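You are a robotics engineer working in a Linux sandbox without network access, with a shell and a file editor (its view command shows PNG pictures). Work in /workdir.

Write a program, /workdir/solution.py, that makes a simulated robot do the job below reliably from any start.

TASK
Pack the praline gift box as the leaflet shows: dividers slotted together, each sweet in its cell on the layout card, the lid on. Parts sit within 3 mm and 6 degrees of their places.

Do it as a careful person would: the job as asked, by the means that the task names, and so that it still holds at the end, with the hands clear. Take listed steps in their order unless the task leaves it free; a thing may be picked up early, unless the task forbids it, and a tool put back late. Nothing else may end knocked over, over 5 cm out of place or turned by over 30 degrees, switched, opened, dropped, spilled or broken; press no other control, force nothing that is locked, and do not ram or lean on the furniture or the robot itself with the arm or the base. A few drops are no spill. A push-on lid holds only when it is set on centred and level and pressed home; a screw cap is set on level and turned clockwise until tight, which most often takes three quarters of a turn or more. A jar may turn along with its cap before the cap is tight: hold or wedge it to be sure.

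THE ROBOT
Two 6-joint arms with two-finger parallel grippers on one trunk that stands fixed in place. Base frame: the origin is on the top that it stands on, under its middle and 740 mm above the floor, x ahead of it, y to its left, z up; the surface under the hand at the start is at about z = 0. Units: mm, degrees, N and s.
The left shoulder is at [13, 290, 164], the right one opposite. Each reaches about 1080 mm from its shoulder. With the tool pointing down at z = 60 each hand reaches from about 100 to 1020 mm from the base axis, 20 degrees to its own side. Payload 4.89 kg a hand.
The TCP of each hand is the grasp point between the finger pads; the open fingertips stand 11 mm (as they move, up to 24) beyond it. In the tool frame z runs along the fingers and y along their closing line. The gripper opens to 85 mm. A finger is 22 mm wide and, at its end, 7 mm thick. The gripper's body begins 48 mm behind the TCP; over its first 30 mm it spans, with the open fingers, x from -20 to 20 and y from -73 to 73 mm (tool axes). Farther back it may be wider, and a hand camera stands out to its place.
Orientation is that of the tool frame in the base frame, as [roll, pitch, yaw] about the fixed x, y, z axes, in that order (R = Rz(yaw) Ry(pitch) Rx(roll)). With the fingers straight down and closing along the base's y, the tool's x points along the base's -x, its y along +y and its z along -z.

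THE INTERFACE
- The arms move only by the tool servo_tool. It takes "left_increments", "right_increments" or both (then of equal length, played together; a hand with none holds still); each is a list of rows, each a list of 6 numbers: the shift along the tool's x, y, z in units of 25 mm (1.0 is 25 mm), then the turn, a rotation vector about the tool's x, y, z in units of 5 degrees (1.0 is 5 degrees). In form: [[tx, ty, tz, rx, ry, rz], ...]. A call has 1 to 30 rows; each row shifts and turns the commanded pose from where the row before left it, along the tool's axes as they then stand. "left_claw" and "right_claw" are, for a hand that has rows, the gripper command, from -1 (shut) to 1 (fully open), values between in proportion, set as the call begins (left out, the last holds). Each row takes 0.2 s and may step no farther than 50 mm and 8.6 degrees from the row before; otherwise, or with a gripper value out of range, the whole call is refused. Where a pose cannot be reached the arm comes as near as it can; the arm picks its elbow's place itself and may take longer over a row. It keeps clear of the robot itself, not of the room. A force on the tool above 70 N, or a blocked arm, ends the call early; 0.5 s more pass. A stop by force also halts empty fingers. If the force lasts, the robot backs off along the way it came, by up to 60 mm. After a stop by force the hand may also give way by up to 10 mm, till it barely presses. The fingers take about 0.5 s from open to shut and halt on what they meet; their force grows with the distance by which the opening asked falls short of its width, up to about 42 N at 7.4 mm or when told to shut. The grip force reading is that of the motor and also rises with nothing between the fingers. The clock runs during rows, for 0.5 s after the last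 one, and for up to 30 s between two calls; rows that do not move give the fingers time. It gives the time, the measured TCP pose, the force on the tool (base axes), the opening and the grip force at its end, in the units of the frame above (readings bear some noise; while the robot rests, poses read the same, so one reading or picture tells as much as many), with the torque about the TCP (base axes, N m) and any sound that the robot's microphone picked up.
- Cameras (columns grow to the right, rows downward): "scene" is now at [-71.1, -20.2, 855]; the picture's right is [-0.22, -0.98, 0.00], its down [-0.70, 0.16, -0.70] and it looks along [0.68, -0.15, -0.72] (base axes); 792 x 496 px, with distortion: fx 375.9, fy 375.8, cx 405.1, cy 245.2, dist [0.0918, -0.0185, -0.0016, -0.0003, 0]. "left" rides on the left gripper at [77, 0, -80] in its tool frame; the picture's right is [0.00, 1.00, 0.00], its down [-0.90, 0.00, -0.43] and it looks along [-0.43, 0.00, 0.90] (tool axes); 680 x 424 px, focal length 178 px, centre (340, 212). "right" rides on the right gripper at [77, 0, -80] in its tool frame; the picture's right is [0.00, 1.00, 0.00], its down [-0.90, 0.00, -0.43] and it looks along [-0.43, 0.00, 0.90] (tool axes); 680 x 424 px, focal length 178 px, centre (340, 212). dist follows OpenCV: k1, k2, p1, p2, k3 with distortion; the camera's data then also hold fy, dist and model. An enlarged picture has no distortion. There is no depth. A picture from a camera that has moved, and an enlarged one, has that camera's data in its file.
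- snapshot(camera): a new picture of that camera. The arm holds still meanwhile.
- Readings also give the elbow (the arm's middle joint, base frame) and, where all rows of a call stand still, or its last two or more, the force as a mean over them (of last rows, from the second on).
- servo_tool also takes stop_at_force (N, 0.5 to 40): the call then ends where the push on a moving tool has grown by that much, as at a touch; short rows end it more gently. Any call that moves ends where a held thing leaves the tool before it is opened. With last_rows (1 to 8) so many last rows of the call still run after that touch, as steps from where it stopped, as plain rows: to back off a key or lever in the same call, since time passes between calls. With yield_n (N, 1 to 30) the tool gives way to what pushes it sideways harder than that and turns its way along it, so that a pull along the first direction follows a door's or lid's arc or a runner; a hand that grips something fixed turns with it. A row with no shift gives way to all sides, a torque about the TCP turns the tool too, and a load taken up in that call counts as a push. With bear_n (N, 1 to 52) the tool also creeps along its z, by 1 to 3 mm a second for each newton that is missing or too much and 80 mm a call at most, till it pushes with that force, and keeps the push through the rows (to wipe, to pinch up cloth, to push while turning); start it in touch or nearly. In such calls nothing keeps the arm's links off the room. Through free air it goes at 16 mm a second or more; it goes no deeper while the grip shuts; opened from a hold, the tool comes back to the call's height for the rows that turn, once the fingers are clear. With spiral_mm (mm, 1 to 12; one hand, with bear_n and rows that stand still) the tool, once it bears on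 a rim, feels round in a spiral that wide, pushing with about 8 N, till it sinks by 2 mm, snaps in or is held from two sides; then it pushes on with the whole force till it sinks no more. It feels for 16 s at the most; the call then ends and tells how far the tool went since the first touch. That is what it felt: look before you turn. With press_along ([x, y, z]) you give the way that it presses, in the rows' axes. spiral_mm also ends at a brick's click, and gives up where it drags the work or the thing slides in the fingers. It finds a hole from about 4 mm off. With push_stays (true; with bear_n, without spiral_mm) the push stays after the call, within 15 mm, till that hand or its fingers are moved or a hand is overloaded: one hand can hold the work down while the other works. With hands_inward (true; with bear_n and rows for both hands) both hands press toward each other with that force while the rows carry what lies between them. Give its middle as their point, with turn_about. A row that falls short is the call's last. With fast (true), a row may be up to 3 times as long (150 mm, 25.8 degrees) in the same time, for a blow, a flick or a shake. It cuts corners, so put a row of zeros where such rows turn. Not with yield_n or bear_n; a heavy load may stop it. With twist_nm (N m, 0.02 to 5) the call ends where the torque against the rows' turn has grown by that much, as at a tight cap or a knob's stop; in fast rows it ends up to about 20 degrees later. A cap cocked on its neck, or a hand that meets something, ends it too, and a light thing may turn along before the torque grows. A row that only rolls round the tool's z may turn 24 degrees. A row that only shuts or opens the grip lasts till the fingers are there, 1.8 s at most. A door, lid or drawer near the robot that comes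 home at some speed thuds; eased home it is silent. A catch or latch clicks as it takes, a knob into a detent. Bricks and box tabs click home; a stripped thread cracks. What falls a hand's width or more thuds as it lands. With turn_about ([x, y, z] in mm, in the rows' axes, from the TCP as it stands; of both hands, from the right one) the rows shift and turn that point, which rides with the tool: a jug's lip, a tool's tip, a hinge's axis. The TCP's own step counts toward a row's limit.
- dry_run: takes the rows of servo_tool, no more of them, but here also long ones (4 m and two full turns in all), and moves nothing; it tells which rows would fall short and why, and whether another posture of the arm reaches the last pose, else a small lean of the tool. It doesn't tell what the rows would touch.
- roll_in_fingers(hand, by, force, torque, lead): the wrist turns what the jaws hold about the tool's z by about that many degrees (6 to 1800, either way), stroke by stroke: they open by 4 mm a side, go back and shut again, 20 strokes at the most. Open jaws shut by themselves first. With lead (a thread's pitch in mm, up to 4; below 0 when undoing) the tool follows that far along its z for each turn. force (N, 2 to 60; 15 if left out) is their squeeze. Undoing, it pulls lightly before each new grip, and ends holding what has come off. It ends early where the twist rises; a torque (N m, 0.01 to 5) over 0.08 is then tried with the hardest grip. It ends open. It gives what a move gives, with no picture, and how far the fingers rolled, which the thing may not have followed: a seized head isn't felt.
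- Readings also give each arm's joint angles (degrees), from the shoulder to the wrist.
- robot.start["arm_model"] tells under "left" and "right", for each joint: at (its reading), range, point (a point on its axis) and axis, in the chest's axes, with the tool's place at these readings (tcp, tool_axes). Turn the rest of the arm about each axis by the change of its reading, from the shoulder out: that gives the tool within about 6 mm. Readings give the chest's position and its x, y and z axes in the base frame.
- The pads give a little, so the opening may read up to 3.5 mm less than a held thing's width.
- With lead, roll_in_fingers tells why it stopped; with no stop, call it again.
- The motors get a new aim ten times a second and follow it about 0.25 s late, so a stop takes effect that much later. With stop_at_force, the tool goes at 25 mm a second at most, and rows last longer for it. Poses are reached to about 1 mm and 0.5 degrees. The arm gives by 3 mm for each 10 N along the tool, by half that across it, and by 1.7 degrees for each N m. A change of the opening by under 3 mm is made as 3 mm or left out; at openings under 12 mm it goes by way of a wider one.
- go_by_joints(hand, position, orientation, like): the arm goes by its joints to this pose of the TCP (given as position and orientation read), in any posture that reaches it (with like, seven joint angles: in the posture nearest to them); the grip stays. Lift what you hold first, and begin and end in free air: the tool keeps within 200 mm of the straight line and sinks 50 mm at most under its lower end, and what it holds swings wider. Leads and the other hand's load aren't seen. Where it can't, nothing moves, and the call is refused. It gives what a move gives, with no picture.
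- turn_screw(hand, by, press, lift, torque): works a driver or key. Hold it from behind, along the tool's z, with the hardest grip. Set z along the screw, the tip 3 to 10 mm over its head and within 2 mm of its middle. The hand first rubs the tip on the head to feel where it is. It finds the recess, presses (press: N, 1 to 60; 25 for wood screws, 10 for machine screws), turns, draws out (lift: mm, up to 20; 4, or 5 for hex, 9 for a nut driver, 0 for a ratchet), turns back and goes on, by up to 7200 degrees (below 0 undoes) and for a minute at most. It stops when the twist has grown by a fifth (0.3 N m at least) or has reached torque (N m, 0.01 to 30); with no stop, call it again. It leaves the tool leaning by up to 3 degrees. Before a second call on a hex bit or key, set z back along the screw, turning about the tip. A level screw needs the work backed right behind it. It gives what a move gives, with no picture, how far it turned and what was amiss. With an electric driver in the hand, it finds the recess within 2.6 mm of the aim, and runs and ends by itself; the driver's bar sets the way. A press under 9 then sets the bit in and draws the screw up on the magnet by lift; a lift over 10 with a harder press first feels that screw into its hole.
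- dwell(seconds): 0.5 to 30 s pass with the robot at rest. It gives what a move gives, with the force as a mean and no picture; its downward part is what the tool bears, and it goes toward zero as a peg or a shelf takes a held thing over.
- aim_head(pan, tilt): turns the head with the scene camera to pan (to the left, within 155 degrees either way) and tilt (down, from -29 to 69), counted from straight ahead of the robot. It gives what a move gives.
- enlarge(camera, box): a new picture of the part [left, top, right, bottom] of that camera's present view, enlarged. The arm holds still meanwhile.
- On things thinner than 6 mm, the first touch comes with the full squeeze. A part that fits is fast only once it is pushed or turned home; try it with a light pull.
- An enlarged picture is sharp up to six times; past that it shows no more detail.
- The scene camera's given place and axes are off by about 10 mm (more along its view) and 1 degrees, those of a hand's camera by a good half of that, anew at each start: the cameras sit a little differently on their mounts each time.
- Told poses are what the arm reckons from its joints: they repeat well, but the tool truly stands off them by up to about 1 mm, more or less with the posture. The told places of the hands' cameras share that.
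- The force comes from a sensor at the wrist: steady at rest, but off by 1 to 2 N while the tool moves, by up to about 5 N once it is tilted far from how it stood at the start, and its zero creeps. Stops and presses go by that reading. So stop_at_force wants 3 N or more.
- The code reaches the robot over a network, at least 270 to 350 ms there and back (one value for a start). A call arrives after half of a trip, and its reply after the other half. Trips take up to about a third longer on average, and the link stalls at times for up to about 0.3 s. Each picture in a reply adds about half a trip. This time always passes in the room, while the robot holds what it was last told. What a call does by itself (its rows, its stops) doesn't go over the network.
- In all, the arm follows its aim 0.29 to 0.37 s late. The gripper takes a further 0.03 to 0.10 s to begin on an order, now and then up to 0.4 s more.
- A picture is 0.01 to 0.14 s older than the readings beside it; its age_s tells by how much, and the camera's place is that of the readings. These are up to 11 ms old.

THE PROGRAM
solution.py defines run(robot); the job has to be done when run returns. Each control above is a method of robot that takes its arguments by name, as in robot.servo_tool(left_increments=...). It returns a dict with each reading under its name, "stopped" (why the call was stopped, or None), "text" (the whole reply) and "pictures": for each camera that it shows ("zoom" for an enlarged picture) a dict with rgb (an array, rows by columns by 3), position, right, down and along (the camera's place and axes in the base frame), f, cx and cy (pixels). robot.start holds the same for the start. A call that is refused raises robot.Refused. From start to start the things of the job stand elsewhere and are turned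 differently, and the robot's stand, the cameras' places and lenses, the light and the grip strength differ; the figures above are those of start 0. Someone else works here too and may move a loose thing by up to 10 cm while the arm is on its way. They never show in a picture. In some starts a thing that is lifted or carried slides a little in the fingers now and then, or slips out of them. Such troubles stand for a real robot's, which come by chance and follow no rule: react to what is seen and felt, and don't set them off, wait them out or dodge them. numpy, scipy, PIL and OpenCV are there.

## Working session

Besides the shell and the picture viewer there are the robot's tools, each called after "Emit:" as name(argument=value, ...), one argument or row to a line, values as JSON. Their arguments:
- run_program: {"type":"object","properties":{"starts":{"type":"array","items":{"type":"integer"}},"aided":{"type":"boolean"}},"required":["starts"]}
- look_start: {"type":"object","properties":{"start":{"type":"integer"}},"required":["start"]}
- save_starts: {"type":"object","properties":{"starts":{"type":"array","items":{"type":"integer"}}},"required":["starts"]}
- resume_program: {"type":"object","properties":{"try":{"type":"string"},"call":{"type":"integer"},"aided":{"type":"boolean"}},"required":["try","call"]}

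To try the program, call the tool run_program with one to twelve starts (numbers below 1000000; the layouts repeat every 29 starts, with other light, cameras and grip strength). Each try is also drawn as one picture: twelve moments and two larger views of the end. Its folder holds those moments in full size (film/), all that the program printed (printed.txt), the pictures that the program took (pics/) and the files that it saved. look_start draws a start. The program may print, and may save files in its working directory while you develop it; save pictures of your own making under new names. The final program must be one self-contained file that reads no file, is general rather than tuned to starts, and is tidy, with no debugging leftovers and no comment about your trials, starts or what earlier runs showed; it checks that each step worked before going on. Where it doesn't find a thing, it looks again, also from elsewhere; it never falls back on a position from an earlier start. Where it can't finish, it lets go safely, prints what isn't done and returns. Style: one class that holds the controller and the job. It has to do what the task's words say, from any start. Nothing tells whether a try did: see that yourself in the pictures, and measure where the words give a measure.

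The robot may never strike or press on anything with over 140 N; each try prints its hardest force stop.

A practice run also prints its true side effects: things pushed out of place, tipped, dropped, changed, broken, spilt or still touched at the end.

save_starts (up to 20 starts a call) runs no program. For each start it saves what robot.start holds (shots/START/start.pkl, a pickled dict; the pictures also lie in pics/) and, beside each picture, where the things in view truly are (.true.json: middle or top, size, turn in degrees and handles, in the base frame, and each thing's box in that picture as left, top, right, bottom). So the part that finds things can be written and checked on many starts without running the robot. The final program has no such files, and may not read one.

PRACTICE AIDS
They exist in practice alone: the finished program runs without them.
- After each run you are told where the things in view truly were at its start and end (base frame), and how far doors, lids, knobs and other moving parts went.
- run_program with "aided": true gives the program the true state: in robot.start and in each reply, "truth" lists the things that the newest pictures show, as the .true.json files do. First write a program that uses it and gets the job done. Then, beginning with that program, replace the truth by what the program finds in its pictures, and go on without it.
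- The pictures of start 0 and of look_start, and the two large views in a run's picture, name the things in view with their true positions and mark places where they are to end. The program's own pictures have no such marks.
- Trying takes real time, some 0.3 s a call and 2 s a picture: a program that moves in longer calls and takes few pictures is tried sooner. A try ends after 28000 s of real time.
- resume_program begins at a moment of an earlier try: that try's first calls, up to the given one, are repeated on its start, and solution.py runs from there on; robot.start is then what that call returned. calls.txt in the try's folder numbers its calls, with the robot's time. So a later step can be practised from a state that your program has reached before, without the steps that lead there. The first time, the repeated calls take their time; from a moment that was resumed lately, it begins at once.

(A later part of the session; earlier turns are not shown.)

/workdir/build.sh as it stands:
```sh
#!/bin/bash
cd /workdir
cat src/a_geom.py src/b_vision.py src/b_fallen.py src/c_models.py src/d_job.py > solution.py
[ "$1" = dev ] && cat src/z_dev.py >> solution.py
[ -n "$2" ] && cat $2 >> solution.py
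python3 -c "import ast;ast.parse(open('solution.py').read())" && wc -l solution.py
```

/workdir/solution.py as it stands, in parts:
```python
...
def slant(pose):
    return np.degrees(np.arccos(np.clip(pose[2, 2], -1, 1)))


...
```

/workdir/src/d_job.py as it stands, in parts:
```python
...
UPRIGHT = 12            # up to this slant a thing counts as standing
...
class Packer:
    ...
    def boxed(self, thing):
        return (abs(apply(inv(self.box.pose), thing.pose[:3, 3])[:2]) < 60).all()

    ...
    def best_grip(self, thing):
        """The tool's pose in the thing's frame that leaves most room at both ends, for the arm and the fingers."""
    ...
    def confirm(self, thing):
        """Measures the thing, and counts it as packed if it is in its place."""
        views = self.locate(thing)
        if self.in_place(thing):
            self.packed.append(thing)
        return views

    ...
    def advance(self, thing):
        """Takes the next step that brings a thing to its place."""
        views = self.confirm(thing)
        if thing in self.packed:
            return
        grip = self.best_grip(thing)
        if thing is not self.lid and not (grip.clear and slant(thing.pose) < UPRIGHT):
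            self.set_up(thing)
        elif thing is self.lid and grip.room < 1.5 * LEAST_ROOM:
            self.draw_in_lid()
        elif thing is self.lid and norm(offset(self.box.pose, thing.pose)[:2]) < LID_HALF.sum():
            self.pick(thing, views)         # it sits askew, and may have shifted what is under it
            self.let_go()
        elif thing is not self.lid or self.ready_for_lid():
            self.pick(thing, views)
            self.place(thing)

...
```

```bash
cd /workdir; python3 - <<'E'
f='src/d_job.py'; s=open(f).read()
old='''        views = self.confirm(thing)
        if thing in self.packed:
            return
        grip = self.best_grip(thing)
        if thing is not self.lid and not (grip.clear and slant(thing.pose) < UPRIGHT):
'''
new='''        searched, views = thing.fallen, self.confirm(thing)
        if thing in self.packed:
            return
        grip = self.best_grip(thing)
        if thing is not self.lid and self.boxed(thing) and not searched:
            thing.fallen = True             # it gets a look from all sides before the fingers reach into the box
        elif thing is not self.lid and not (grip.clear and slant(thing.pose) < UPRIGHT):
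'''
assert old in s; open(f,'w').write(s.replace(old,new))
E
./build.sh; wc solution.py; awk 'length>120' solution.py | wc -l; python3 -m pyflakes solution.py 2>&1 | head; sed -n 56,255p src/d_job.py
```

```text
1939 solution.py
  1939  12700 103314 solution.py
0
python3.13: No module named pyflakes

    def bodies(self, *but):
        return [(thing.looks, self.pose() @ thing.in_hand if thing is self.held else thing.pose)
                for thing in self.known(*but)]

    def points(self, things):
        return np.vstack([np.zeros((0, 3))] + [apply(thing.pose, thing.body) for thing in things])

    def obstacles(self, *but):
        """Points on the other arm, and on the things that stand high enough to meet this one."""
        tall = [thing for thing in self.known(self.held, *but) if self.points([thing])[:, 2].max() > 45]
        return np.vstack([self.points(tall), self.idle_arm])

    def everything(self, *but):
        """Points on all that a hand may meet when it leans close over the table."""
        return np.vstack([self.points(self.known(*but)), self.idle_arm])

    def relief_without(self, thing, centre, reach):
        return relief(self.bodies(thing), centre, reach, self.table)

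    def goal(self, thing):
        """The thing's place in the box, the way round that takes the least turning."""
        place = self.box.pose @ thing.place
        turned = yaw_of(thing.pose) - yaw_of(place)
        return place @ flat(0, 0, 0, turned - (wrap(turned, thing.symmetry) if thing.symmetry else 0))

    # ------------------------------------------------------------ moving

    def use(self, hand):
        self.hand = hand
        self.aim = self.pose()

    def reading(self, name):
        return self.state[f'{self.hand}_{name}']

    def pose(self):
        rotation = Rotation.from_euler('xyz', self.reading('orientation'), degrees=True)
        return frame(self.reading('position'), rotation.as_matrix()) @ self.bias

    def follow(self, poses, gap=None, **options):
        """Leads the tool through the poses, and tells why it stopped short if it did."""
        rows = [(offset(a, b) / ROW_UNITS).tolist() for a, b in zip([self.aim, *poses], poses)]
        if gap is not None:
            self.asked_gap = gap
            options[f'{self.hand}_claw'] = float(np.clip(2 * gap / FULL_GAP - 1, -1, 1))
        for first in range(0, len(rows), 30):
            batch = rows[first:first + 30]
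            self.state = self.robot.servo_tool(**{f'{self.hand}_increments': batch}, **options)
            reached = poses[first + len(batch) - 1]
            error = offset(reached, self.pose())
            if self.state['stopped'] or abs(error).max() > 6:
                self.aim = self.pose()
                return self.state['stopped'] or 'the arm fell short'
            self.aim = reached @ twist(0.4 * error)
        return None

    def move(self, poses, **options):
        stopped = self.follow(poses, **options)
        if stopped:
            raise Trouble(stopped)

    def go(self, goal, pace=40, **options):
        self.move(sweep(self.hand, self.aim, goal, pace), **options)

    def rise(self, height, pace=20):
        self.go(raised(self.aim, height), pace)

    def withdraw(self, height=30, pace=10):
        """Draws the hand up from the work; after a press it may come less far than asked."""
        self.follow(sweep(self.hand, self.aim, raised(self.aim, height), pace))

    def lower(self, depth, pace, force=5):
        """Goes straight down by the depth, or until the tool touches; tells how far it came."""
        start = self.pose()[2, 3]
        self.follow(sweep(self.hand, self.aim, raised(self.aim, -depth), pace), stop_at_force=force)
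        return start - self.pose()[2, 3]

    def grip(self, gap):
        self.follow([self.aim] * 3, gap)

    def settle(self, goal, tolerance):
        """Brings the tool to the goal more closely than one move does, by coming back to it until it is there."""
        self.go(goal, 15)
        for attempt in range(40):
            if (abs(offset(goal, self.pose())) < np.array(tolerance) * (1 + attempt / 40)).all():
                return
            aside = raised(goal, 6) @ twist(self.random.uniform(-1, 1, 6) * [4, 4, 1, 1.5, 1.5, 1.5])
            self.move([aside, aside, goal])

    def underside(self, pose):
        """The height of the lowest point of the fingers and of what they hold."""
        lowest = apply(pose @ self.held.in_hand, self.held.body)[:, 2].min() if self.held else np.inf
        return min(lowest, fingertips(pose))

    def headroom(self, poses):
        """The height that the fingers and what they hold need, to pass over everything along the poses."""
        if self.leaflet.pose is None or self.card.pose is None:
            return ABOVE_ALL
        width = 15 + max(self.reading('finger_gap') / 2 + 20, self.held.radius + 10 if self.held else 0)
        tips = np.array(poses)[:, :2] @ [0, 0, FINGERTIP, 1]
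        points = self.points(self.known(self.held))
        return points[KDTree(tips).query(points[:, :2])[0] < width, 2].max(initial=20) + 14

    def way_to(self, goal):
        """The lowest way to the goal on which the arm stays clear, and the room that it leaves."""
        obstacles, best = self.obstacles(), None
        wanted = min(ROOM, *clearance(self.hand, [self.aim, goal], obstacles)) - 3
        least = self.headroom([self.aim, *sweep(self.hand, self.aim, goal, 15)])
        for extra in (0, 40, 90, 150, 240):
            ends = [raised(pose, max(0, least + extra - self.underside(pose))) for pose in (self.aim, goal)]
            stops = [self.aim, *ends, goal]
            poses = [pose for start, end in zip(stops, stops[1:]) if abs(offset(start, end)).max() > 0.01
                     for pose in sweep(self.hand, start, end, 25 if self.held else 45)] or [goal]
            way = Bag(poses=poses, room=clearance(self.hand, poses, obstacles).min())
            if best is None or way.room > best.room:
                best = way
            if way.room >= wanted:
                break
        return best

    def travel(self, goal, gap=None):
        way = self.way_to(goal)
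        if way.room < 0:
            raise Trouble('the arm has no clear way')
        self.move(way.poses, gap=gap)

    # ------------------------------------------------------------ looking

    def picture(self, points, margin):
        """A picture from the hand camera, enlarged to the points and a margin round them."""
        whole = view_of(self.robot.start['pictures'][self.hand])
        corners = points + margin * np.array(list(product((-1, 1), (-1, 1), (0,))))[:, None]
        pixels = project(whole, corners, self.pose() @ CAMERA @ self.mount)
        low, high = pixels.min((0, 1)).clip(0, whole.size), pixels.max((0, 1)).clip(0, whole.size)
        half = np.maximum(high - low, whole.size / 6) / 2
        middle = ((low + high) / 2).clip(half, whole.size - half)
        box = np.r_[middle - half, middle + half].astype(int).tolist()
        return self.robot.enlarge(camera=self.hand, box=box)['pictures']['zoom']

    def look(self, points, margin=10):
        """A view of the points; from here on the tool's pose is counted from where the camera was."""
        view = view_of(self.picture(points, margin), self.mount)
        change = inv(self.pose()) @ view.told @ inv(CAMERA)
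        self.bias, self.aim = self.bias @ change, self.aim @ change
        view.fingers = [(gripper(self.reading('finger_gap')), self.pose())]
        return view

    def stand_over(self, point, distance, yaw=None, tilt=0, gap=None):
        """Brings the camera to this distance from the point, as near to the given yaw and tilt as is clear."""
        yaw = yaw_of(self.aim) if yaw is None else yaw
        eye = (CAMERA @ self.mount)[:3, 3]
        options = np.array(list(product(range(-180, 180, 15), range(-50, 51, 10), (1, 0.85))))
        poses = np.array([flat(*point, yaw + spin) @ POINT_DOWN @ frame(rotation=turn([0, lean, 0]))
                          @ frame(-eye - share * distance * UP) for spin, lean, share in options])
        room = clearance(self.hand, poses, self.obstacles())
        costs = abs(options - [0, tilt, 1]) @ [0.2, 1.5, 100] + 5 * (ROOM - room).clip(0)
        for k in np.argsort(costs)[:200]:
            if room[k] > LEAST_ROOM and self.underside(poses[k]) >= self.headroom([poses[k]]):
                way = self.way_to(poses[k])
                if way.room > 0:
                    return self.move(way.poses, gap=gap)
        raise Trouble('there is no clear place to look from')

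    # ------------------------------------------------------------ finding and measuring

    def candidates(self, view, thing, centre, reach, count):
        centre = np.r_[centre[:2], self.table + thing.foot]
        if thing is self.box:
            return search_rim(view, thing, centre, reach, self.bodies(thing, *self.contents(thing)))
        rivals = self.known(thing, self.mat, self.board, self.rack, self.box) if thing in self.to_pack else ()
        return search(view, thing, centre, reach, self.points(rivals), self.bodies(thing), count)

    def recognise(self, view, thing, centre):
        """Notes the thing's pose if the view shows it close to the centre; the box keeps its way round."""
        found = self.candidates(view, thing, centre, 4 * thing.step, 3)[0]
        if found.sure:
            turned = yaw_of(thing.pose) - yaw_of(found.pose) if thing is self.box and thing.pose is not None else 0
            self.shift(thing, found.pose @ flat(0, 0, 0, 180 * round(turned / 180)))
            thing.seen_in = view if thing in (self.card, self.leaflet) else None
        return found.sure

    def spot(self, view, thing, centre, reach):
        """Searches the view for the thing, and checks the likeliest places in enlarged pictures."""
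        return any(self.recognise(self.look(apply(found.pose, thing.body), 20), thing, found.pose[:3, 3])
                   for found in self.candidates(view, thing, centre, reach, 8)[:3] if found.likeness > thing.sure - 0.2)

    def find(self, things, centre, reach, distance):
        """Searches for the things round the centre, from one standpoint after another."""
        missing = list(things)
        facing = yaw_of(self.box.pose if self.box.pose is not None else self.mat.pose) - 90
        for x, y, spin in ((0, 0, 0), (0, 0, 180), (0, 1, 0), (0, -1, 0), (0, 1, 180), (0, -1, 180),
                           (1, 0, 90), (-1, 0, -90), (0, 2.5, 30), (0, -2.5, -30)):
            point = apply(flat(*centre[:2], 0, facing), np.array([x, y, 0]) * min(reach, 200))
            try:
                self.stand_over(point, distance, facing + spin, gap=None if self.held else FULL_GAP)
            except Trouble:
                continue
            view = self.look(point[None], reach + 30)
            missing = [thing for thing in missing if not self.spot(view, thing, point, reach)]
            if not missing:
```

```bash
cd /workdir; sed -n 349,556p src/d_job.py
```

```text
    def face(self, thing, views, yaws, spans=None):
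        """Turns a thing's pose by that one of the yaws at which the views show its key parts best."""
        supports = np.zeros(len(yaws))
        for (k, yaw), view in product(enumerate(yaws), views):
            pose = thing.pose @ flat(0, 0, 0, yaw)
            if spans:
                pose = fit([view], thing.parts, pose, np.array([X, Y, Z, YAW]), spans, (), thing.ground).pose
            supports[k] += fit([view], thing.key, pose, np.array([X, Y]), None, [(thing.parts, pose)], GOLD).support
        thing.pose = thing.pose @ flat(0, 0, 0, yaws[supports.argmax()])
        return supports / len(views)

    def find_mat(self):
        """Searches all cameras' pictures for the mat, with the hands high up at one lookout after another."""
        for hand in SIDES:
            self.use(hand)
            self.rise(max(LOOKOUT - self.underside(self.aim), 0), 45)
        for x, y in ((520, 330), (420, 520), (560, 140), (300, 300)):
            found = []
            for hand, side in SIDES.items():
                self.use(hand)
                self.travel(hold(x, -side * y, LOOKOUT, 180), FULL_GAP)
            for camera in (*SIDES, 'scene'):
                view = view_of(self.robot.snapshot(camera=camera)['pictures'][camera])
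                found += search(view, self.mat, np.array([550., 0, 0]), 700)
            best = max(found, key=lambda candidate: candidate.likeness)
            if best.likeness > self.mat.sure:
                self.mat.pose = best.pose
                return
        raise Trouble('could not find the mat')

    def choose_hand(self):
        """The hand on the mat's side does the job, and the other waits out of its way."""
        worker, idle = sorted(SIDES, key=lambda hand: norm(shoulder(hand) - self.mat.pose[:3, 3]))
        self.use(idle)
        self.travel(hold(420, -560 * SIDES[idle], LOOKOUT, 180))
        self.idle_arm = upper_arm(idle, self.pose())
        self.use(worker)

    def calibrate(self):
        """Finds how the hand camera truly sits, and which way round the box stands, from views all round it."""
        box, views = self.box, []
        ahead = bearing(box.pose[:3, 3] - shoulder(self.hand))
        for aside, spin, tilt, distance in ((0, 90, 0, 200), (90, 180, 0, 190), (-90, 180, 0, 190),
                                            (0, 180, 20, 260), (0, 270, 0, 190), (0, 215, -20, 200)):
            self.stand_over(apply(box.pose, (aside, 0, 10)), distance, ahead + spin, tilt, FULL_GAP)
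            views.append(self.look(self.points([box]), 16))
        self.face(box, views[:1], (0, 90, 180, 270), UNCALIBRATED)
        for spans in (UNCALIBRATED, (2, 2)):
            outlines = []
            for view in views:
                view.pose = view.told @ self.mount
                rough = fit([view], box.parts, box.pose, np.array([X, Y, Z, YAW]), spans, (), box.ground)
                outlines += fit([view], box.parts, rough.pose, np.eye(6), None, (), box.ground).outlines
            weights = np.concatenate([edges.weight for edges in outlines])
            for scale in (20, 2, 0.4):
                x = solve(lambda x: np.concatenate([
                    misfit(edges, box.pose @ twist(x[6:]), edges.view.told @ self.mount @ twist(x[:6]))
                    for edges in outlines]), weights, 12, scale)
                self.mount, box.pose = self.mount @ twist(x[:6]), box.pose @ twist(x[6:])
        for view in views:
            view.pose = view.told @ self.mount
        box.pose = level(box.pose)
        self.table = box.pose[2, 3] - MAT_TOP
        guides_seen = self.face(box, views, (0, 180)).max() > 0.7
        return guides_seen and all(self.measure(box, [view], 0) for view in views[::-1])

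    def views_of_card(self):
        """The view in which the card was found, and then one after another from in front of it."""
        yield self.card.seen_in
        for (aside, distance), spin in product(((0, 400), (-130, 400), (130, 400), (0, 300)), (-90, 90)):
            try:
                self.stand_over(apply(self.card.pose, (aside, -140, 0)), distance, yaw_of(self.card.pose) - 90 + spin)
            except Trouble:
                continue
            yield self.look(self.points([self.card]))

    def read_card(self):
        """Gives each praline the cell in which the card shows its colour, and sorts them row by row."""
        spots = apply(self.card.pose @ SHEET, np.array(DISCS)[:, None] + list(product((-6, 0, 6), (-6, 0, 6), (0,))))
        printed = shades([LAYOUT[praline.name] for praline in self.pralines])
        seen = np.full(printed.shape, 9.)       # like no colour, until a view shows the disc
        for view in self.views_of_card():
            shown = [in_sight(view, disc, self.bodies(self.card)).all() for disc in spots]
            seen[shown] = np.median(sample(view.shades, project(view, spots)), axis=1)[shown]
            costs = norm((seen - seen.mean(0))[:, None] - (printed - printed.mean(0)), axis=2)
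            discs, order = linear_sum_assignment(costs)
            if costs[discs, order].max() < 0.45:
                break
        else:
            raise Trouble('could not read the layout card')
        self.pralines = [self.pralines[k] for k in order]
        for praline, cell in zip(self.pralines, CELLS):
            praline.place = flat(*cell, FLOOR)
        self.to_pack = [*self.dividers, *self.pralines, self.bar, self.lid]

    def measure_surfaces(self):
        """Measures the mat, the rack and the board, which lies under the sweets and in line with the mat."""
        sweets = self.points([*self.pralines, self.bar])
        self.board.pose = flat(*np.mean([sweets.min(0), sweets.max(0)], 0)[:2], self.table, yaw_of(self.mat.pose))
        for surface in (self.board, self.mat, self.rack):
            for spin in (-90, 90, 0):
                self.stand_over(surface.pose[:3, 3], 300, yaw_of(self.box.pose) + spin)
                if self.measure(surface, [self.look(self.points([surface]), 50)], 45):
                    break

    def survey(self):
        self.find_mat()
        self.choose_hand()
        self.find([self.box], self.mat.pose[:3, 3], 110, 420)
        view = self.look(self.points([self.box]), 25)
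        self.measure(self.box, [view])
        self.face(self.box, [view], (0, 90, 180, 270), UNCALIBRATED)
        middle = self.box.pose[:3, 3]
        self.find([self.card, self.leaflet], middle, 600, 420)
        for _ in range(3):
            if self.calibrate():
                break
            self.mount = np.eye(4)
            self.find([self.box], middle, 130, 300)
        else:
            raise Trouble('could not calibrate the hand camera')
        self.mat.pose[2, 3] = self.table
        for thing in (self.card, self.leaflet):
            thing.seen_in.pose = thing.seen_in.told @ self.mount
            if not self.recognise(thing.seen_in, thing, thing.pose[:3, 3]):
                self.find([thing], middle, 560, 380)
        self.find([self.mat, self.rack, self.lid], middle, 560, 380)
        brightest = self.pralines[:3]
        self.find(brightest, middle, 340, 380)
        among_sweets = np.median([praline.pose[:3, 3] for praline in brightest], axis=0)
        self.read_card()
        for praline in brightest:
            praline.pose = None
        self.find([*self.pralines, self.bar], among_sweets, 150, 280)
        self.measure_surfaces()
        self.find(self.dividers, self.rack.pose[:3, 3], 90, 240)

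    # ------------------------------------------------------------ picking and placing

    def opening(self, thing):
        return thing.width + (12 if thing.soft else 18)

    def best_grip(self, thing):
        """The tool's pose in the thing's frame that leaves most room at both ends, for the arm and the fingers."""
        options, grips = grips_of(thing)
        poses = np.array([raised(end, lift) @ grips for end in (thing.pose, self.goal(thing)) for lift in (0, 45)])
        room = np.min([clearance(self.hand, each, self.obstacles(thing)) for each in poses], axis=0)
        height = self.relief_without(thing, thing.pose[:3, 3], 100)
        free = sum(sunk(fingers(self.opening(thing), margin, thing.width), poses[0], height).max(1) < 0
                   for margin in (0, 2, 4, 6))
        worth = (np.minimum(room, ROOM) + 5 * free - 0.02 * abs(posture(self.hand, poses[0]).roll)
                 - abs(options) @ [0.15, 0, 0, 0.4] - 100 * (room < LEAST_ROOM) - 100 * (free == 0))
        best = worth.argmax()
        return Bag(pose=grips[best], room=room[best], clear=free[best] > 0 and room[best] >= LEAST_ROOM)

    def slides(self):
        """Ways to slide the lid by a spot near its rim, each with the pose in which the lid trails after it."""
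        lid, others = self.lid, self.points(self.known(self.lid))
        others = others[others[:, 2] < lid.height]

        def overlap(pose):
            return (LID_HALF - abs(apply(inv(pose), others)[:, :2])).min(1).max()

        spots = [np.r_[(LID_HALF - 11) * side, LID_TOP] for side in product((-1, 0, 1), repeat=2)]
        spots.sort(key=lambda spot: norm(apply(lid.pose, spot) - shoulder(self.hand)))
        allowed = max(overlap(lid.pose), 0) + 2
        for spot, heading in product(spots[:3], range(0, 360, 15)):
            pose, start, step = lid.pose, apply(lid.pose, spot), turn([0, 0, heading]) @ [15, 0, 0]
            for end in start + np.arange(1, 10)[:, None] * step:
                swing = np.degrees(np.cross(pose[:3, :3] @ spot, step)[2] / LID_TRAIL ** 2)
                pose = flat(*end, yaw_of(pose) + swing) @ frame(-spot)
                if overlap(pose) > allowed:
                    break
                yield Bag(start=start, end=end, pose=pose)

    def plan_slide(self):
        """The tool's first and last pose for the slide that brings the lid's bow best within reach."""
        obstacles, grips = self.obstacles(self.lid), grips_of(self.lid)[1]
        slides, best = list(self.slides()), Bag(worth=-np.inf)
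        for slide in slides:
            room = clearance(self.hand, slide.pose @ grips[::2], obstacles).max()
            slide.worth = min(room, ROOM + 10) - 0.05 * norm(slide.end - slide.start)
        for slide in sorted(slides, key=lambda slide: -slide.worth)[:60]:
            outward = bearing(slide.start - shoulder(self.hand))
            tools = np.array([press(outward + spin, lean) for spin in range(-40, 41, 10) for lean in range(20, 51, 5)])
            room = np.min([clearance(self.hand, frame(point) @ tools, obstacles)
                           for point in np.linspace(slide.start, slide.end, 4)], axis=0)
            slide.worth += 3 * min(room.max() - 2 * LEAST_ROOM, 0)
            if room.max() > 0 and slide.worth > best.worth:
                best, tool = slide, tools[room.argmax()]
        if best.worth == -np.inf:
            raise Trouble('the lid is out of reach')
        return frame(best.start) @ tool, frame(best.end) @ tool, best.pose

    def draw_in_lid(self):
        """Slides a lid that lies out of reach towards the arm, with the shut fingertips pressed on its top."""
        first, last, pose = self.plan_slide()
        self.travel(raised(first, 25), 0)
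        if not self.measure(self.lid, [self.look(self.points([self.lid]))], 0):
            raise Trouble('the lid has moved')
        self.drag(first, last, 4)
        self.lid.pose = pose

    def drag(self, first, last, force):
        """Sets the shut fingertips down at the first pose, and draws them to the last while they press."""
        self.go(raised(first, 7), 10)
        self.lower(11, 1, 3)
        way = sweep(self.hand, self.aim, frame((last - first)[:3, 3]) @ self.aim, 5)
```

```bash
cd /workdir; head -22 solution.py; grep -nE "^class |open\(|pickle|truth|print\(" solution.py; grep -nE "#" solution.py | cut -c1-150 | grep -v -- "-----"; cp solution.py final_v4.py; cp -r src src_074
```

```text
"""Packs the praline gift box: dividers, sweets and lid, by one arm and its hand camera.

Lengths are in mm, angles in degrees, forces in N. A pose is a 4 x 4 matrix in the base frame;
a thing's own frame lies in the middle of its foot, with x along its length.
"""
from itertools import product
from types import SimpleNamespace as Bag

import cv2
import numpy as np
from numpy.linalg import inv, norm
from scipy.ndimage import uniform_filter1d
from scipy.optimize import linear_sum_assignment
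from scipy.spatial import ConvexHull, KDTree
from scipy.spatial.transform import Rotation

# ---------------------------------------------------------------- geometry

UP = np.array([0., 0., 1.])
X, Y, Z, ROLL, PITCH, YAW = np.eye(6)


762:class Thing(Bag):
982:class Trouble(Exception):
986:class Packer:
1920:            print(f'Trying again: {trouble}.')
1930:            print('The box is packed and its lid is on.')
1932:            print(f'Gave up: {trouble}. Not packed: {", ".join(thing.name for thing in self.left_to_pack())}.')
93:LEAST_SPAN = 155        # from shoulder to wrist, with the elbow folded
94:LEAST_RADIUS = 205      # from the shoulder's axis to the gripper
95:FINGERTIP = 23.8        # how far the nearly shut fingers reach beyond the TCP
98:LEANS = (-35, 60)       # how far the tool can lean right over the table, with its camera low and high
100:CAMERA = frame((77, 0, -80), turn([0, -25.43, 0]) @ turn([0, 0, 90]))       # in the tool frame, as designed
211:UNKNOWN = (np.nan,) * 3     # the colour of a part that only hides others
283:EXPOSURE = 1.45     # brings the models' colours up to a picture whose bright parts are 1
544:BORNE_OUT = 0.45        # the share of a thing's edges that has to show
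649:    difference[..., 0] = np.maximum(difference[..., 0], 0.5 * difference[..., 0])       # shadows count for less
745:INK = 0.72      # how bright a printed colour is against the real one
747:MAT_TOP, BOARD_TOP, RACK_SLOT, RACK_TOP = 2, 3, 5, 12   # over the table
748:FLOOR, DIVIDER_TOP = 4, 24                              # over the box's foot
749:GUIDES, CROSSINGS = (18, -24), (-21, 21)                # where long and short dividers stand in the box
751:LID_TRAIL = 130                                         # the less, the faster a pulled lid swings round
754:SHEET = frame(rotation=turn([60, 0, 0]))                # the leaflet and the card lean back
969:ROOM = 25               # what the arm should keep from everything
970:LEAST_ROOM = 6          # and what it must
971:ABOVE_ALL = 300         # a height that clears the leaflet and the card wherever they stand
973:SWEET_SQUEEZE = 4.2     # how far under a sweet's width the fingers are asked to shut
975:EDGE_GRIP = 16          # the opening asked for to hold a divider by its long edges
976:CELL_GAP = 25           # the widest opening with which the fingers fit into a cell
977:UPRIGHT = 12            # up to this slant a thing counts as standing
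979:UNCALIBRATED = (28, 28, 14, 3)      # how far off in x, y, z and yaw the box may seem before calibration
992:        self.mount = np.eye(4)      # from the camera's told pose to its true one
993:        self.bias = np.eye(4)       # from the tool's pose as it reads to the pose that goes with the camera's
1392:        seen = np.full(printed.shape, 9.)       # like no colour, until a view shows the disc
1644:            squared = about(middle, tilt[None])[0] @ thing.pose        # as the pads will turn it
1901:            thing.fallen = True             # it gets a look from all sides before the fingers reach into the box
1907:            self.pick(thing, views)         # it sits askew, and may have shifted what is under it
```

Emit:
run_program(
  starts=[240,241,242,243,244,245,246,247,248,249],
  aided=false,
)

```text
start 240: the program ran to its end; ended at 648 s after 334 calls; force stops 0; side effects: none; picture: runs/074_start240/film.png
truly, at the start (base frame, mm): gift box middle [759.0, -203.0, 11.0], turned 86.0 degrees; long divider middle [728.0, -415.0, 15.0], turned 90.0 degrees; short divider middle [816.0, -415.0, 15.0], turned 90.0 degrees; long divider middle [684.0, -415.0, 15.0], turned 90.0 degrees; short divider middle [772.0, -415.0, 15.0], turned 90.0 degrees; dark praline middle [687.0, 25.0, 16.0], turned 83.0 degrees; white praline middle [729.0, -17.0, 15.0], turned 92.0 degrees; raspberry praline middle [702.0, 95.0, 16.0], turned 79.0 degrees; pistachio praline middle [750.0, 87.0, 15.0], turned 90.0 degrees; foiled praline middle [687.0, -40.0, 16.0], turned 93.0 degrees; blueberry praline middle [745.0, 38.0, 15.0], turned 102.0 degrees; marzipan bar middle [793.0, 36.0, 15.0], turned 92.0 degrees; ribboned lid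 middle [836.0, -619.0, 26.0], turned 96.0 degrees; praline leaflet middle [504.0, -55.0, 133.0], turned 97.0 degrees; layout card middle [488.0, -534.0, 89.0], turned 70.0 degrees
truly, at the end (base frame, mm): gift box middle [759.0, -203.0, 11.0], turned 86.0 degrees; long divider middle [741.0, -202.0, 16.0], turned 86.0 degrees; short divider middle [744.0, -223.0, 16.0], turned 176.0 degrees; long divider middle [783.0, -205.0, 16.0], turned 86.0 degrees; short divider middle [747.0, -181.0, 16.0], turned 177.0 degrees; dark praline middle [717.0, -242.0, 19.0], turned 83.0 degrees; white praline middle [721.0, -201.0, 18.0], turned 86.0 degrees; raspberry praline middle [723.0, -158.0, 19.0], turned 76.0 degrees; pistachio praline middle [759.0, -245.0, 18.0], turned 93.0 degrees; foiled praline middle [762.0, -203.0, 19.0], turned 93.0 degrees; blueberry praline middle [765.0, -162.0, 18.0], turned 83.0 degrees; marzipan bar middle [804.0, -206.0, 18.0], turned 86.0 degrees; ribboned lid middle [759.0, -203.0, 32.0], turned 86.0 degrees; praline leaflet middle [504.0, -55.0, 133.0], turned 97.0 degrees; layout card middle [488.0, -534.0, 89.0], turned 70.0 degrees
The box is packed and its lid is on.

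start 241: the program ran to its end; ended at 1155 s after 547 calls; force stops 0; side effects: none; picture: runs/074_start241/film.png
truly, at the start (base frame, mm): gift box middle [743.0, 387.0, 11.0], turned 142.0 degrees; long divider middle [879.0, 221.0, 15.0], turned 135.0 degrees; short divider middle [941.0, 283.0, 15.0], turned 135.0 degrees; long divider middle [848.0, 190.0, 15.0], turned 135.0 degrees; short divider middle [910.0, 252.0, 15.0], turned 135.0 degrees; dark praline middle [533.0, 512.0, 16.0], turned 132.0 degrees; white praline middle [611.0, 514.0, 15.0], turned 137.0 degrees; raspberry praline middle [497.0, 559.0, 16.0], turned 132.0 degrees; pistachio praline middle [530.0, 599.0, 15.0], turned 138.0 degrees; foiled praline middle [572.0, 473.0, 16.0], turned 143.0 degrees; blueberry praline middle [561.0, 557.0, 15.0], turned 134.0 degrees; marzipan bar middle [616.0, 585.0, 15.0], turned 135.0 degrees; ribboned lid middle [1086.0, 149.0, 26.0], turned 118.0 degrees; praline leaflet middle [460.0, 351.0, 133.0], turned 137.0 degrees; layout card middle [795.0, -9.0, 89.0], turned 155.0 degrees
truly, at the end (base frame, mm): gift box middle [742.0, 387.0, 11.0], turned 142.0 degrees; long divider middle [732.0, 372.0, 16.0], turned 142.0 degrees; short divider middle [751.0, 363.0, 16.0], turned -127.0 degrees; long divider middle [757.0, 406.0, 16.0], turned 142.0 degrees; short divider middle [717.0, 389.0, 16.0], turned -127.0 degrees; dark praline middle [751.0, 330.0, 19.0], turned 130.0 degrees; white praline middle [719.0, 356.0, 18.0], turned 143.0 degrees; raspberry praline middle [684.0, 382.0, 19.0], turned 129.0 degrees; pistachio praline middle [778.0, 363.0, 18.0], turned 135.0 degrees; foiled praline middle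 [745.0, 389.0, 19.0], turned 144.0 degrees; blueberry praline middle [710.0, 415.0, 18.0], turned 145.0 degrees; marzipan bar middle [769.0, 421.0, 18.0], turned 142.0 degrees; ribboned lid middle [742.0, 388.0, 32.0], turned 143.0 degrees; praline leaflet middle [460.0, 351.0, 133.0], turned 137.0 degrees; layout card middle [795.0, -9.0, 89.0], turned 155.0 degrees; stamp body middle [530.0, -601.0, 37.0], turned -45.0 degrees
Trying again: stopped in row 1 (left hand): the held thing left the tool; the commanded pose is now the measured one.
Trying again: stopped in row 5 (left hand): the held thing left the tool; the commanded pose is now the measured one.
Trying again: stopped in row 11 (left hand): the held thing left the tool; the commanded pose is now the measured one.
The box is packed and its lid is on.

start 242: the program ran to its end; ended at 690 s after 364 calls; force stops 0; side effects: none; picture: runs/074_start242/film.png
truly, at the start (base frame, mm): gift box middle [363.0, 112.0, 11.0], turned -91.0 degrees; long divider middle [372.0, 315.0, 15.0], turned -90.0 degrees; short divider middle [284.0, 315.0, 15.0], turned -90.0 degrees; long divider middle [416.0, 315.0, 15.0], turned -90.0 degrees; short divider middle [328.0, 315.0, 15.0], turned -90.0 degrees; dark praline middle [412.0, -141.0, 16.0], turned -86.0 degrees; white praline middle [353.0, -87.0, 15.0], turned -101.0 degrees; raspberry praline middle [404.0, -194.0, 16.0], turned -83.0 degrees; pistachio praline middle [358.0, -177.0, 15.0], turned -95.0 degrees; foiled praline middle [410.0, -64.0, 16.0], turned -74.0 degrees; blueberry praline middle [347.0, -132.0, 15.0], turned -93.0 degrees; marzipan bar middle [288.0, -120.0, 15.0], turned -96.0 degrees; ribboned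 lid middle [266.0, 503.0, 26.0], turned -83.0 degrees; layout card middle [574.0, 310.0, 89.0], turned -73.0 degrees; praline leaflet middle [619.0, -68.0, 133.0], turned -89.0 degrees
truly, at the end (base frame, mm): gift box middle [363.0, 112.0, 11.0], turned -91.0 degrees; long divider middle [381.0, 112.0, 16.0], turned -91.0 degrees; short divider middle [376.0, 91.0, 16.0], turned -1.0 degrees; long divider middle [339.0, 112.0, 16.0], turned -91.0 degrees; short divider middle [377.0, 133.0, 16.0], turned -1.0 degrees; dark praline middle [402.0, 153.0, 19.0], turned -87.0 degrees; white praline middle [402.0, 111.0, 18.0], turned -91.0 degrees; raspberry praline middle [401.0, 69.0, 19.0], turned -86.0 degrees; pistachio praline middle [360.0, 154.0, 18.0], turned -95.0 degrees; foiled praline middle [361.0, 112.0, 19.0], turned -75.0 degrees; blueberry praline middle [359.0, 70.0, 18.0], turned -95.0 degrees; marzipan bar middle [319.0, 112.0, 18.0], turned -91.0 degrees; ribboned lid middle [363.0, 112.0, 32.0], turned -91.0 degrees; layout card middle [574.0, 310.0, 89.0], turned -73.0 degrees; praline leaflet middle [619.0, -68.0, 133.0], turned -89.0 degrees
Trying again: stopped in row 4 (left hand): the held thing left the tool; the commanded pose is now the measured one.
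The box is packed and its lid is on.

start 243: the program ran to its end; ended at 672 s after 345 calls; force stops 0; side effects: none; picture: runs/074_start243/film.png
truly, at the start (base frame, mm): gift box middle [756.0, -188.0, 11.0], turned 92.0 degrees; long divider middle [728.0, -415.0, 15.0], turned 90.0 degrees; short divider middle [816.0, -415.0, 15.0], turned 90.0 degrees; long divider middle [684.0, -415.0, 15.0], turned 90.0 degrees; short divider middle [772.0, -415.0, 15.0], turned 90.0 degrees; dark praline middle [688.0, 22.0, 16.0], turned 71.0 degrees; white praline middle [753.0, -14.0, 15.0], turned 80.0 degrees; raspberry praline middle [682.0, 95.0, 16.0], turned 99.0 degrees; pistachio praline middle [741.0, 85.0, 15.0], turned 96.0 degrees; foiled praline middle [691.0, -24.0, 16.0], turned 89.0 degrees; blueberry praline middle [749.0, 36.0, 15.0], turned 76.0 degrees; marzipan bar middle [802.0, 34.0, 15.0], turned 96.0 degrees; ribboned lid middle [734.0, -640.0, 26.0], turned 94.0 degrees; praline leaflet middle [507.0, -68.0, 133.0], turned 87.0 degrees; layout card middle [549.0, -571.0, 89.0], turned 85.0 degrees
truly, at the end (base frame, mm): gift box middle [756.0, -188.0, 11.0], turned 92.0 degrees; long divider middle [738.0, -189.0, 16.0], turned 92.0 degrees; short divider middle [744.0, -209.0, 16.0], turned -178.0 degrees; long divider middle [780.0, -187.0, 16.0], turned 92.0 degrees; short divider middle [742.0, -167.0, 16.0], turned -178.0 degrees; dark praline middle [719.0, -232.0, 19.0], turned 69.0 degrees; white praline middle [717.0, -189.0, 18.0], turned 92.0 degrees; raspberry praline middle [716.0, -148.0, 19.0], turned 98.0 degrees; pistachio praline middle [761.0, -230.0, 18.0], turned 96.0 degrees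; foiled praline middle [759.0, -188.0, 19.0], turned 92.0 degrees; blueberry praline middle [757.0, -147.0, 18.0], turned 90.0 degrees; marzipan bar middle [801.0, -185.0, 18.0], turned 92.0 degrees; ribboned lid middle [756.0, -188.0, 32.0], turned 92.0 degrees; praline leaflet middle [507.0, -68.0, 133.0], turned 87.0 degrees; layout card middle [549.0, -571.0, 89.0], turned 85.0 degrees
The box is packed and its lid is on.

start 244: the program ran to its end; ended at 814 s after 424 calls; force stops 0; side effects: none; picture: runs/074_start244/film.png
truly, at the start (base frame, mm): gift box middle [747.0, -217.0, 11.0], turned 86.0 degrees; long divider middle [728.0, -415.0, 15.0], turned 90.0 degrees; short divider middle [816.0, -415.0, 15.0], turned 90.0 degrees; long divider middle [684.0, -415.0, 15.0], turned 90.0 degrees; short divider middle [772.0, -415.0, 15.0], turned 90.0 degrees; dark praline middle [699.0, 41.0, 16.0], turned 101.0 degrees; white praline middle [728.0, -14.0, 15.0], turned 94.0 degrees; raspberry praline middle [702.0, 88.0, 16.0], turned 90.0 degrees; pistachio praline middle [756.0, 74.0, 15.0], turned 82.0 degrees; foiled praline middle [681.0, -17.0, 16.0], turned 86.0 degrees; blueberry praline middle [750.0, 30.0, 15.0], turned 90.0 degrees; marzipan bar middle [815.0, 17.0, 15.0], turned 92.0 degrees; ribboned lid middle [778.0, -571.0, 26.0], turned 90.0 degrees; praline leaflet middle [508.0, -57.0, 133.0], turned 94.0 degrees; layout card middle [575.0, -564.0, 89.0], turned 86.0 degrees
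truly, at the end (base frame, mm): gift box middle [747.0, -216.0, 11.0], turned 86.0 degrees; long divider middle [729.0, -216.0, 16.0], turned 86.0 degrees; short divider middle [732.0, -237.0, 16.0], turned 176.0 degrees; long divider middle [771.0, -218.0, 16.0], turned 86.0 degrees; short divider middle [735.0, -195.0, 16.0], turned 176.0 degrees; dark praline middle [707.0, -256.0, 19.0], turned 101.0 degrees; white praline middle [708.0, -213.0, 18.0], turned 86.0 degrees; raspberry praline middle [711.0, -171.0, 19.0], turned 93.0 degrees; pistachio praline middle [748.0, -258.0, 18.0], turned 85.0 degrees; foiled praline middle [749.0, -216.0, 19.0], turned 79.0 degrees; blueberry praline middle [753.0, -174.0, 18.0], turned 84.0 degrees; marzipan bar middle [791.0, -219.0, 18.0], turned 86.0 degrees; ribboned lid middle [747.0, -216.0, 32.0], turned 86.0 degrees; praline leaflet middle [508.0, -57.0, 133.0], turned 94.0 degrees; layout card middle [575.0, -564.0, 89.0], turned 86.0 degrees
Trying again: the short divider did not go all the way down.
Trying again: the foiled praline has moved.
The box is packed and its lid is on.

start 245: the program ran to its end; ended at 634 s after 334 calls; force stops 0; side effects: none; picture: runs/074_start245/film.png
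truly, at the start (base frame, mm): gift box middle [761.0, -198.0, 11.0], turned 95.0 degrees; long divider middle [728.0, -415.0, 15.0], turned 90.0 degrees; short divider middle [816.0, -415.0, 15.0], turned 90.0 degrees; long divider middle [684.0, -415.0, 15.0], turned 90.0 degrees; short divider middle [772.0, -415.0, 15.0], turned 90.0 degrees; dark praline middle [693.0, 45.0, 16.0], turned 90.0 degrees; white praline middle [731.0, -17.0, 15.0], turned 96.0 degrees; raspberry praline middle [685.0, 87.0, 16.0], turned 90.0 degrees; pistachio praline middle [732.0, 94.0, 15.0], turned 78.0 degrees; foiled praline middle [685.0, -27.0, 16.0], turned 90.0 degrees; blueberry praline middle [739.0, 46.0, 15.0], turned 89.0 degrees; marzipan bar middle [807.0, 37.0, 15.0], turned 89.0 degrees; ribboned lid middle [758.0, -611.0, 26.0], turned 102.0 degrees; layout card middle [475.0, -508.0, 89.0], turned 105.0 degrees
truly, at the end (base frame, mm): gift box middle [761.0, -197.0, 11.0], turned 95.0 degrees; long divider middle [743.0, -199.0, 16.0], turned 95.0 degrees; short divider middle [749.0, -219.0, 16.0], turned -175.0 degrees; long divider middle [785.0, -195.0, 16.0], turned 95.0 degrees; short divider middle [746.0, -177.0, 16.0], turned -175.0 degrees; dark praline middle [726.0, -243.0, 19.0], turned 87.0 degrees; white praline middle [721.0, -201.0, 18.0], turned 95.0 degrees; raspberry praline middle [718.0, -158.0, 19.0], turned 93.0 degrees; pistachio praline middle [767.0, -239.0, 18.0], turned 78.0 degrees; foiled praline middle [763.0, -197.0, 19.0], turned 93.0 degrees; blueberry praline middle [759.0, -155.0, 18.0], turned 92.0 degrees; marzipan bar middle [804.0, -194.0, 18.0], turned 95.0 degrees; ribboned lid middle [762.0, -198.0, 32.0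], turned 95.0 degrees; praline leaflet middle [488.0, -64.0, 133.0], turned 89.0 degrees; layout card middle [475.0, -508.0, 89.0], turned 105.0 degrees
The box is packed and its lid is on.

start 246: the program ran to its end; ended at 699 s after 348 calls; force stops 0; side effects: none; picture: runs/074_start246/film.png
truly, at the start (base frame, mm): gift box middle [735.0, 406.0, 11.0], turned 129.0 degrees; long divider middle [879.0, 221.0, 15.0], turned 135.0 degrees; short divider middle [941.0, 283.0, 15.0], turned 135.0 degrees; long divider middle [848.0, 190.0, 15.0], turned 135.0 degrees; short divider middle [910.0, 252.0, 15.0], turned 135.0 degrees; dark praline middle [537.0, 513.0, 16.0], turned 141.0 degrees; white praline middle [596.0, 507.0, 15.0], turned 131.0 degrees; raspberry praline middle [486.0, 560.0, 16.0], turned 135.0 degrees; pistachio praline middle [540.0, 593.0, 15.0], turned 132.0 degrees; foiled praline middle [574.0, 465.0, 16.0], turned 135.0 degrees; blueberry praline middle [571.0, 548.0, 15.0], turned 136.0 degrees; marzipan bar middle [628.0, 588.0, 15.0], turned 131.0 degrees; ribboned lid middle [1028.0, 50.0, 26.0], turned 125.0 degrees; praline leaflet middle [473.0, 344.0, 133.0], turned 132.0 degrees; layout card middle [824.0, 2.0, 89.0], turned 145.0 degrees
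truly, at the end (base frame, mm): gift box middle [736.0, 406.0, 11.0], turned 129.0 degrees; long divider middle [754.0, 421.0, 16.0], turned 129.0 degrees; short divider middle [739.0, 382.0, 16.0], turned -141.0 degrees; long divider middle [722.0, 395.0, 16.0], turned 129.0 degrees; short divider middle [712.0, 414.0, 16.0], turned -141.0 degrees; dark praline middle [732.0, 349.0, 19.0], turned 143.0 degrees; white praline middle [706.0, 382.0, 18.0], turned 129.0 degrees; raspberry praline middle [680.0, 415.0, 19.0], turned 134.0 degrees; pistachio praline middle [764.0, 376.0, 18.0], turned 130.0 degrees; foiled praline middle [738.0, 408.0, 19.0], turned 133.0 degrees; blueberry praline middle [712.0, 441.0, 18.0], turned 132.0 degrees; marzipan bar middle [769.0, 433.0, 18.0], turned 129.0 degrees; ribboned lid middle [736.0, 407.0, 32.0], turned 129.0 degrees; praline leaflet middle [473.0, 344.0, 133.0], turned 132.0 degrees; layout card middle [824.0, 1.0, 89.0], turned 145.0 degrees; stamp body middle [530.0, -601.0, 37.0], turned -45.0 degrees
The box is packed and its lid is on.

start 247: the program ran to its end; ended at 822 s after 416 calls; force stops 0; side effects: none; picture: runs/074_start247/film.png
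truly, at the start (base frame, mm): gift box middle [746.0, -214.0, 11.0], turned 95.0 degrees; long divider middle [728.0, -415.0, 15.0], turned 90.0 degrees; short divider middle [816.0, -415.0, 15.0], turned 90.0 degrees; long divider middle [684.0, -415.0, 15.0], turned 90.0 degrees; short divider middle [772.0, -415.0, 15.0], turned 90.0 degrees; dark praline middle [685.0, 25.0, 16.0], turned 91.0 degrees; white praline middle [750.0, -27.0, 15.0], turned 90.0 degrees; raspberry praline middle [691.0, 97.0, 16.0], turned 100.0 degrees; pistachio praline middle [744.0, 92.0, 15.0], turned 97.0 degrees; foiled praline middle [698.0, -35.0, 16.0], turned 102.0 degrees; blueberry praline middle [745.0, 25.0, 15.0], turned 75.0 degrees; marzipan bar middle [811.0, 31.0, 15.0], turned 93.0 degrees; ribboned lid middle [817.0, -589.0, 26.0], turned 114.0 degrees; praline leaflet middle [514.0, -77.0, 133.0], turned 84.0 degrees; layout card middle [511.0, -495.0, 89.0], turned 107.0 degrees
truly, at the end (base frame, mm): gift box middle [747.0, -214.0, 11.0], turned 95.0 degrees; long divider middle [729.0, -215.0, 16.0], turned 95.0 degrees; short divider middle [735.0, -236.0, 16.0], turned -175.0 degrees; long divider middle [771.0, -212.0, 16.0], turned 95.0 degrees; short divider middle [732.0, -194.0, 16.0], turned -175.0 degrees; dark praline middle [712.0, -259.0, 19.0], turned 93.0 degrees; white praline middle [708.0, -218.0, 18.0], turned 95.0 degrees; raspberry praline middle [704.0, -175.0, 19.0], turned 99.0 degrees; pistachio praline middle [753.0, -256.0, 18.0], turned 95.0 degrees; foiled praline middle [749.0, -213.0, 19.0], turned 102.0 degrees; blueberry praline middle [746.0, -172.0, 18.0], turned 92.0 degrees; marzipan bar middle [790.0, -210.0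, 18.0], turned 95.0 degrees; ribboned lid middle [747.0, -214.0, 32.0], turned 95.0 degrees; praline leaflet middle [514.0, -77.0, 133.0], turned 84.0 degrees; layout card middle [511.0, -495.0, 89.0], turned 107.0 degrees
Trying again: the dark praline has moved.
Trying again: stopped in row 8 (right hand): the held thing left the tool; the commanded pose is now the measured one.
The box is packed and its lid is on.

start 248: the program ran to its end; ended at 802 s after 400 calls; force stops 0; side effects: none; picture: runs/074_start248/film.png
truly, at the start (base frame, mm): gift box middle [753.0, 374.0, 11.0], turned 131.0 degrees; long divider middle [879.0, 221.0, 15.0], turned 135.0 degrees; short divider middle [941.0, 283.0, 15.0], turned 135.0 degrees; long divider middle [848.0, 190.0, 15.0], turned 135.0 degrees; short divider middle [910.0, 252.0, 15.0], turned 135.0 degrees; dark praline middle [538.0, 502.0, 16.0], turned 138.0 degrees; white praline middle [613.0, 523.0, 15.0], turned 126.0 degrees; raspberry praline middle [522.0, 547.0, 16.0], turned 139.0 degrees; pistachio praline middle [539.0, 594.0, 15.0], turned 132.0 degrees; foiled praline middle [581.0, 459.0, 16.0], turned 121.0 degrees; blueberry praline middle [590.0, 565.0, 15.0], turned 134.0 degrees; marzipan bar middle [634.0, 585.0, 15.0], turned 141.0 degrees; ribboned lid middle [1072.0, 183.0, 26.0], turned 118.0 degrees; layout card middle [785.0, 43.0, 89.0], turned 128.0 degrees; praline leaflet middle [459.0, 324.0, 133.0], turned 129.0 degrees
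truly, at the end (base frame, mm): gift box middle [754.0, 373.0, 11.0], turned 131.0 degrees; long divider middle [740.0, 361.0, 16.0], turned 131.0 degrees; short divider middle [758.0, 349.0, 16.0], turned -138.0 degrees; long divider middle [772.0, 389.0, 16.0], turned 131.0 degrees; short divider middle [730.0, 380.0, 16.0], turned -139.0 degrees; dark praline middle [753.0, 315.0, 19.0], turned 140.0 degrees; white praline middle [725.0, 347.0, 18.0], turned 131.0 degrees; raspberry praline middle [697.0, 379.0, 19.0], turned 139.0 degrees; pistachio praline middle [784.0, 343.0, 18.0], turned 130.0 degrees; foiled praline middle [756.0, 375.0, 19.0], turned 122.0 degrees; blueberry praline middle [728.0, 406.0, 18.0], turned 129.0 degrees; marzipan bar middle [793.0, 395.0, 18.0], turned 131.0 degrees; ribboned lid middle [754.0, 374.0, 32.0], turned 132.0 degrees; layout card middle [785.0, 43.0, 89.0], turned 128.0 degrees; praline leaflet middle [459.0, 324.0, 133.0], turned 129.0 degrees; stamp body middle [530.0, -601.0, 37.0], turned -45.0 degrees
The box is packed and its lid is on.

start 249: the program ran to its end; ended at 701 s after 358 calls; force stops 0; side effects: none; picture: runs/074_start249/film.png
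truly, at the start (base frame, mm): gift box middle [738.0, 392.0, 11.0], turned 133.0 degrees; long divider middle [879.0, 221.0, 15.0], turned 135.0 degrees; short divider middle [941.0, 283.0, 15.0], turned 135.0 degrees; long divider middle [848.0, 190.0, 15.0], turned 135.0 degrees; short divider middle [910.0, 252.0, 15.0], turned 135.0 degrees; dark praline middle [534.0, 520.0, 16.0], turned 133.0 degrees; white praline middle [617.0, 518.0, 15.0], turned 143.0 degrees; raspberry praline middle [504.0, 561.0, 16.0], turned 130.0 degrees; pistachio praline middle [549.0, 595.0, 15.0], turned 132.0 degrees; foiled praline middle [584.0, 469.0, 16.0], turned 132.0 degrees; blueberry praline middle [572.0, 547.0, 15.0], turned 131.0 degrees; marzipan bar middle [622.0, 591.0, 15.0], turned 135.0 degrees; ribboned lid middle [1024.0, 70.0, 26.0], turned 171.0 degrees; praline leaflet middle [442.0, 358.0, 133.0], turned 134.0 degrees; layout card middle [759.0, -13.0, 89.0], turned 128.0 degrees
truly, at the end (base frame, mm): gift box middle [739.0, 390.0, 11.0], turned 133.0 degrees; long divider middle [726.0, 379.0, 16.0], turned 133.0 degrees; short divider middle [744.0, 366.0, 16.0], turned -137.0 degrees; long divider middle [757.0, 407.0, 16.0], turned 133.0 degrees; short divider middle [715.0, 397.0, 16.0], turned -137.0 degrees; dark praline middle [740.0, 333.0, 19.0], turned 129.0 degrees; white praline middle [711.0, 364.0, 18.0], turned 133.0 degrees; raspberry praline middle [681.0, 394.0, 19.0], turned 129.0 degrees; pistachio praline middle [771.0, 362.0, 18.0], turned 130.0 degrees; foiled praline middle [742.0, 393.0, 19.0], turned 129.0 degrees; blueberry praline middle [713.0, 423.0, 18.0], turned 136.0 degrees; marzipan bar middle [771.0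, 420.0, 18.0], turned 133.0 degrees; ribboned lid middle [739.0, 390.0, 32.0], turned 133.0 degrees; praline leaflet middle [442.0, 358.0, 133.0], turned 134.0 degrees; layout card middle [759.0, -13.0, 89.0], turned 128.0 degrees; stamp body middle [530.0, -601.0, 37.0], turned -45.0 degrees
The box is packed and its lid is on.
```

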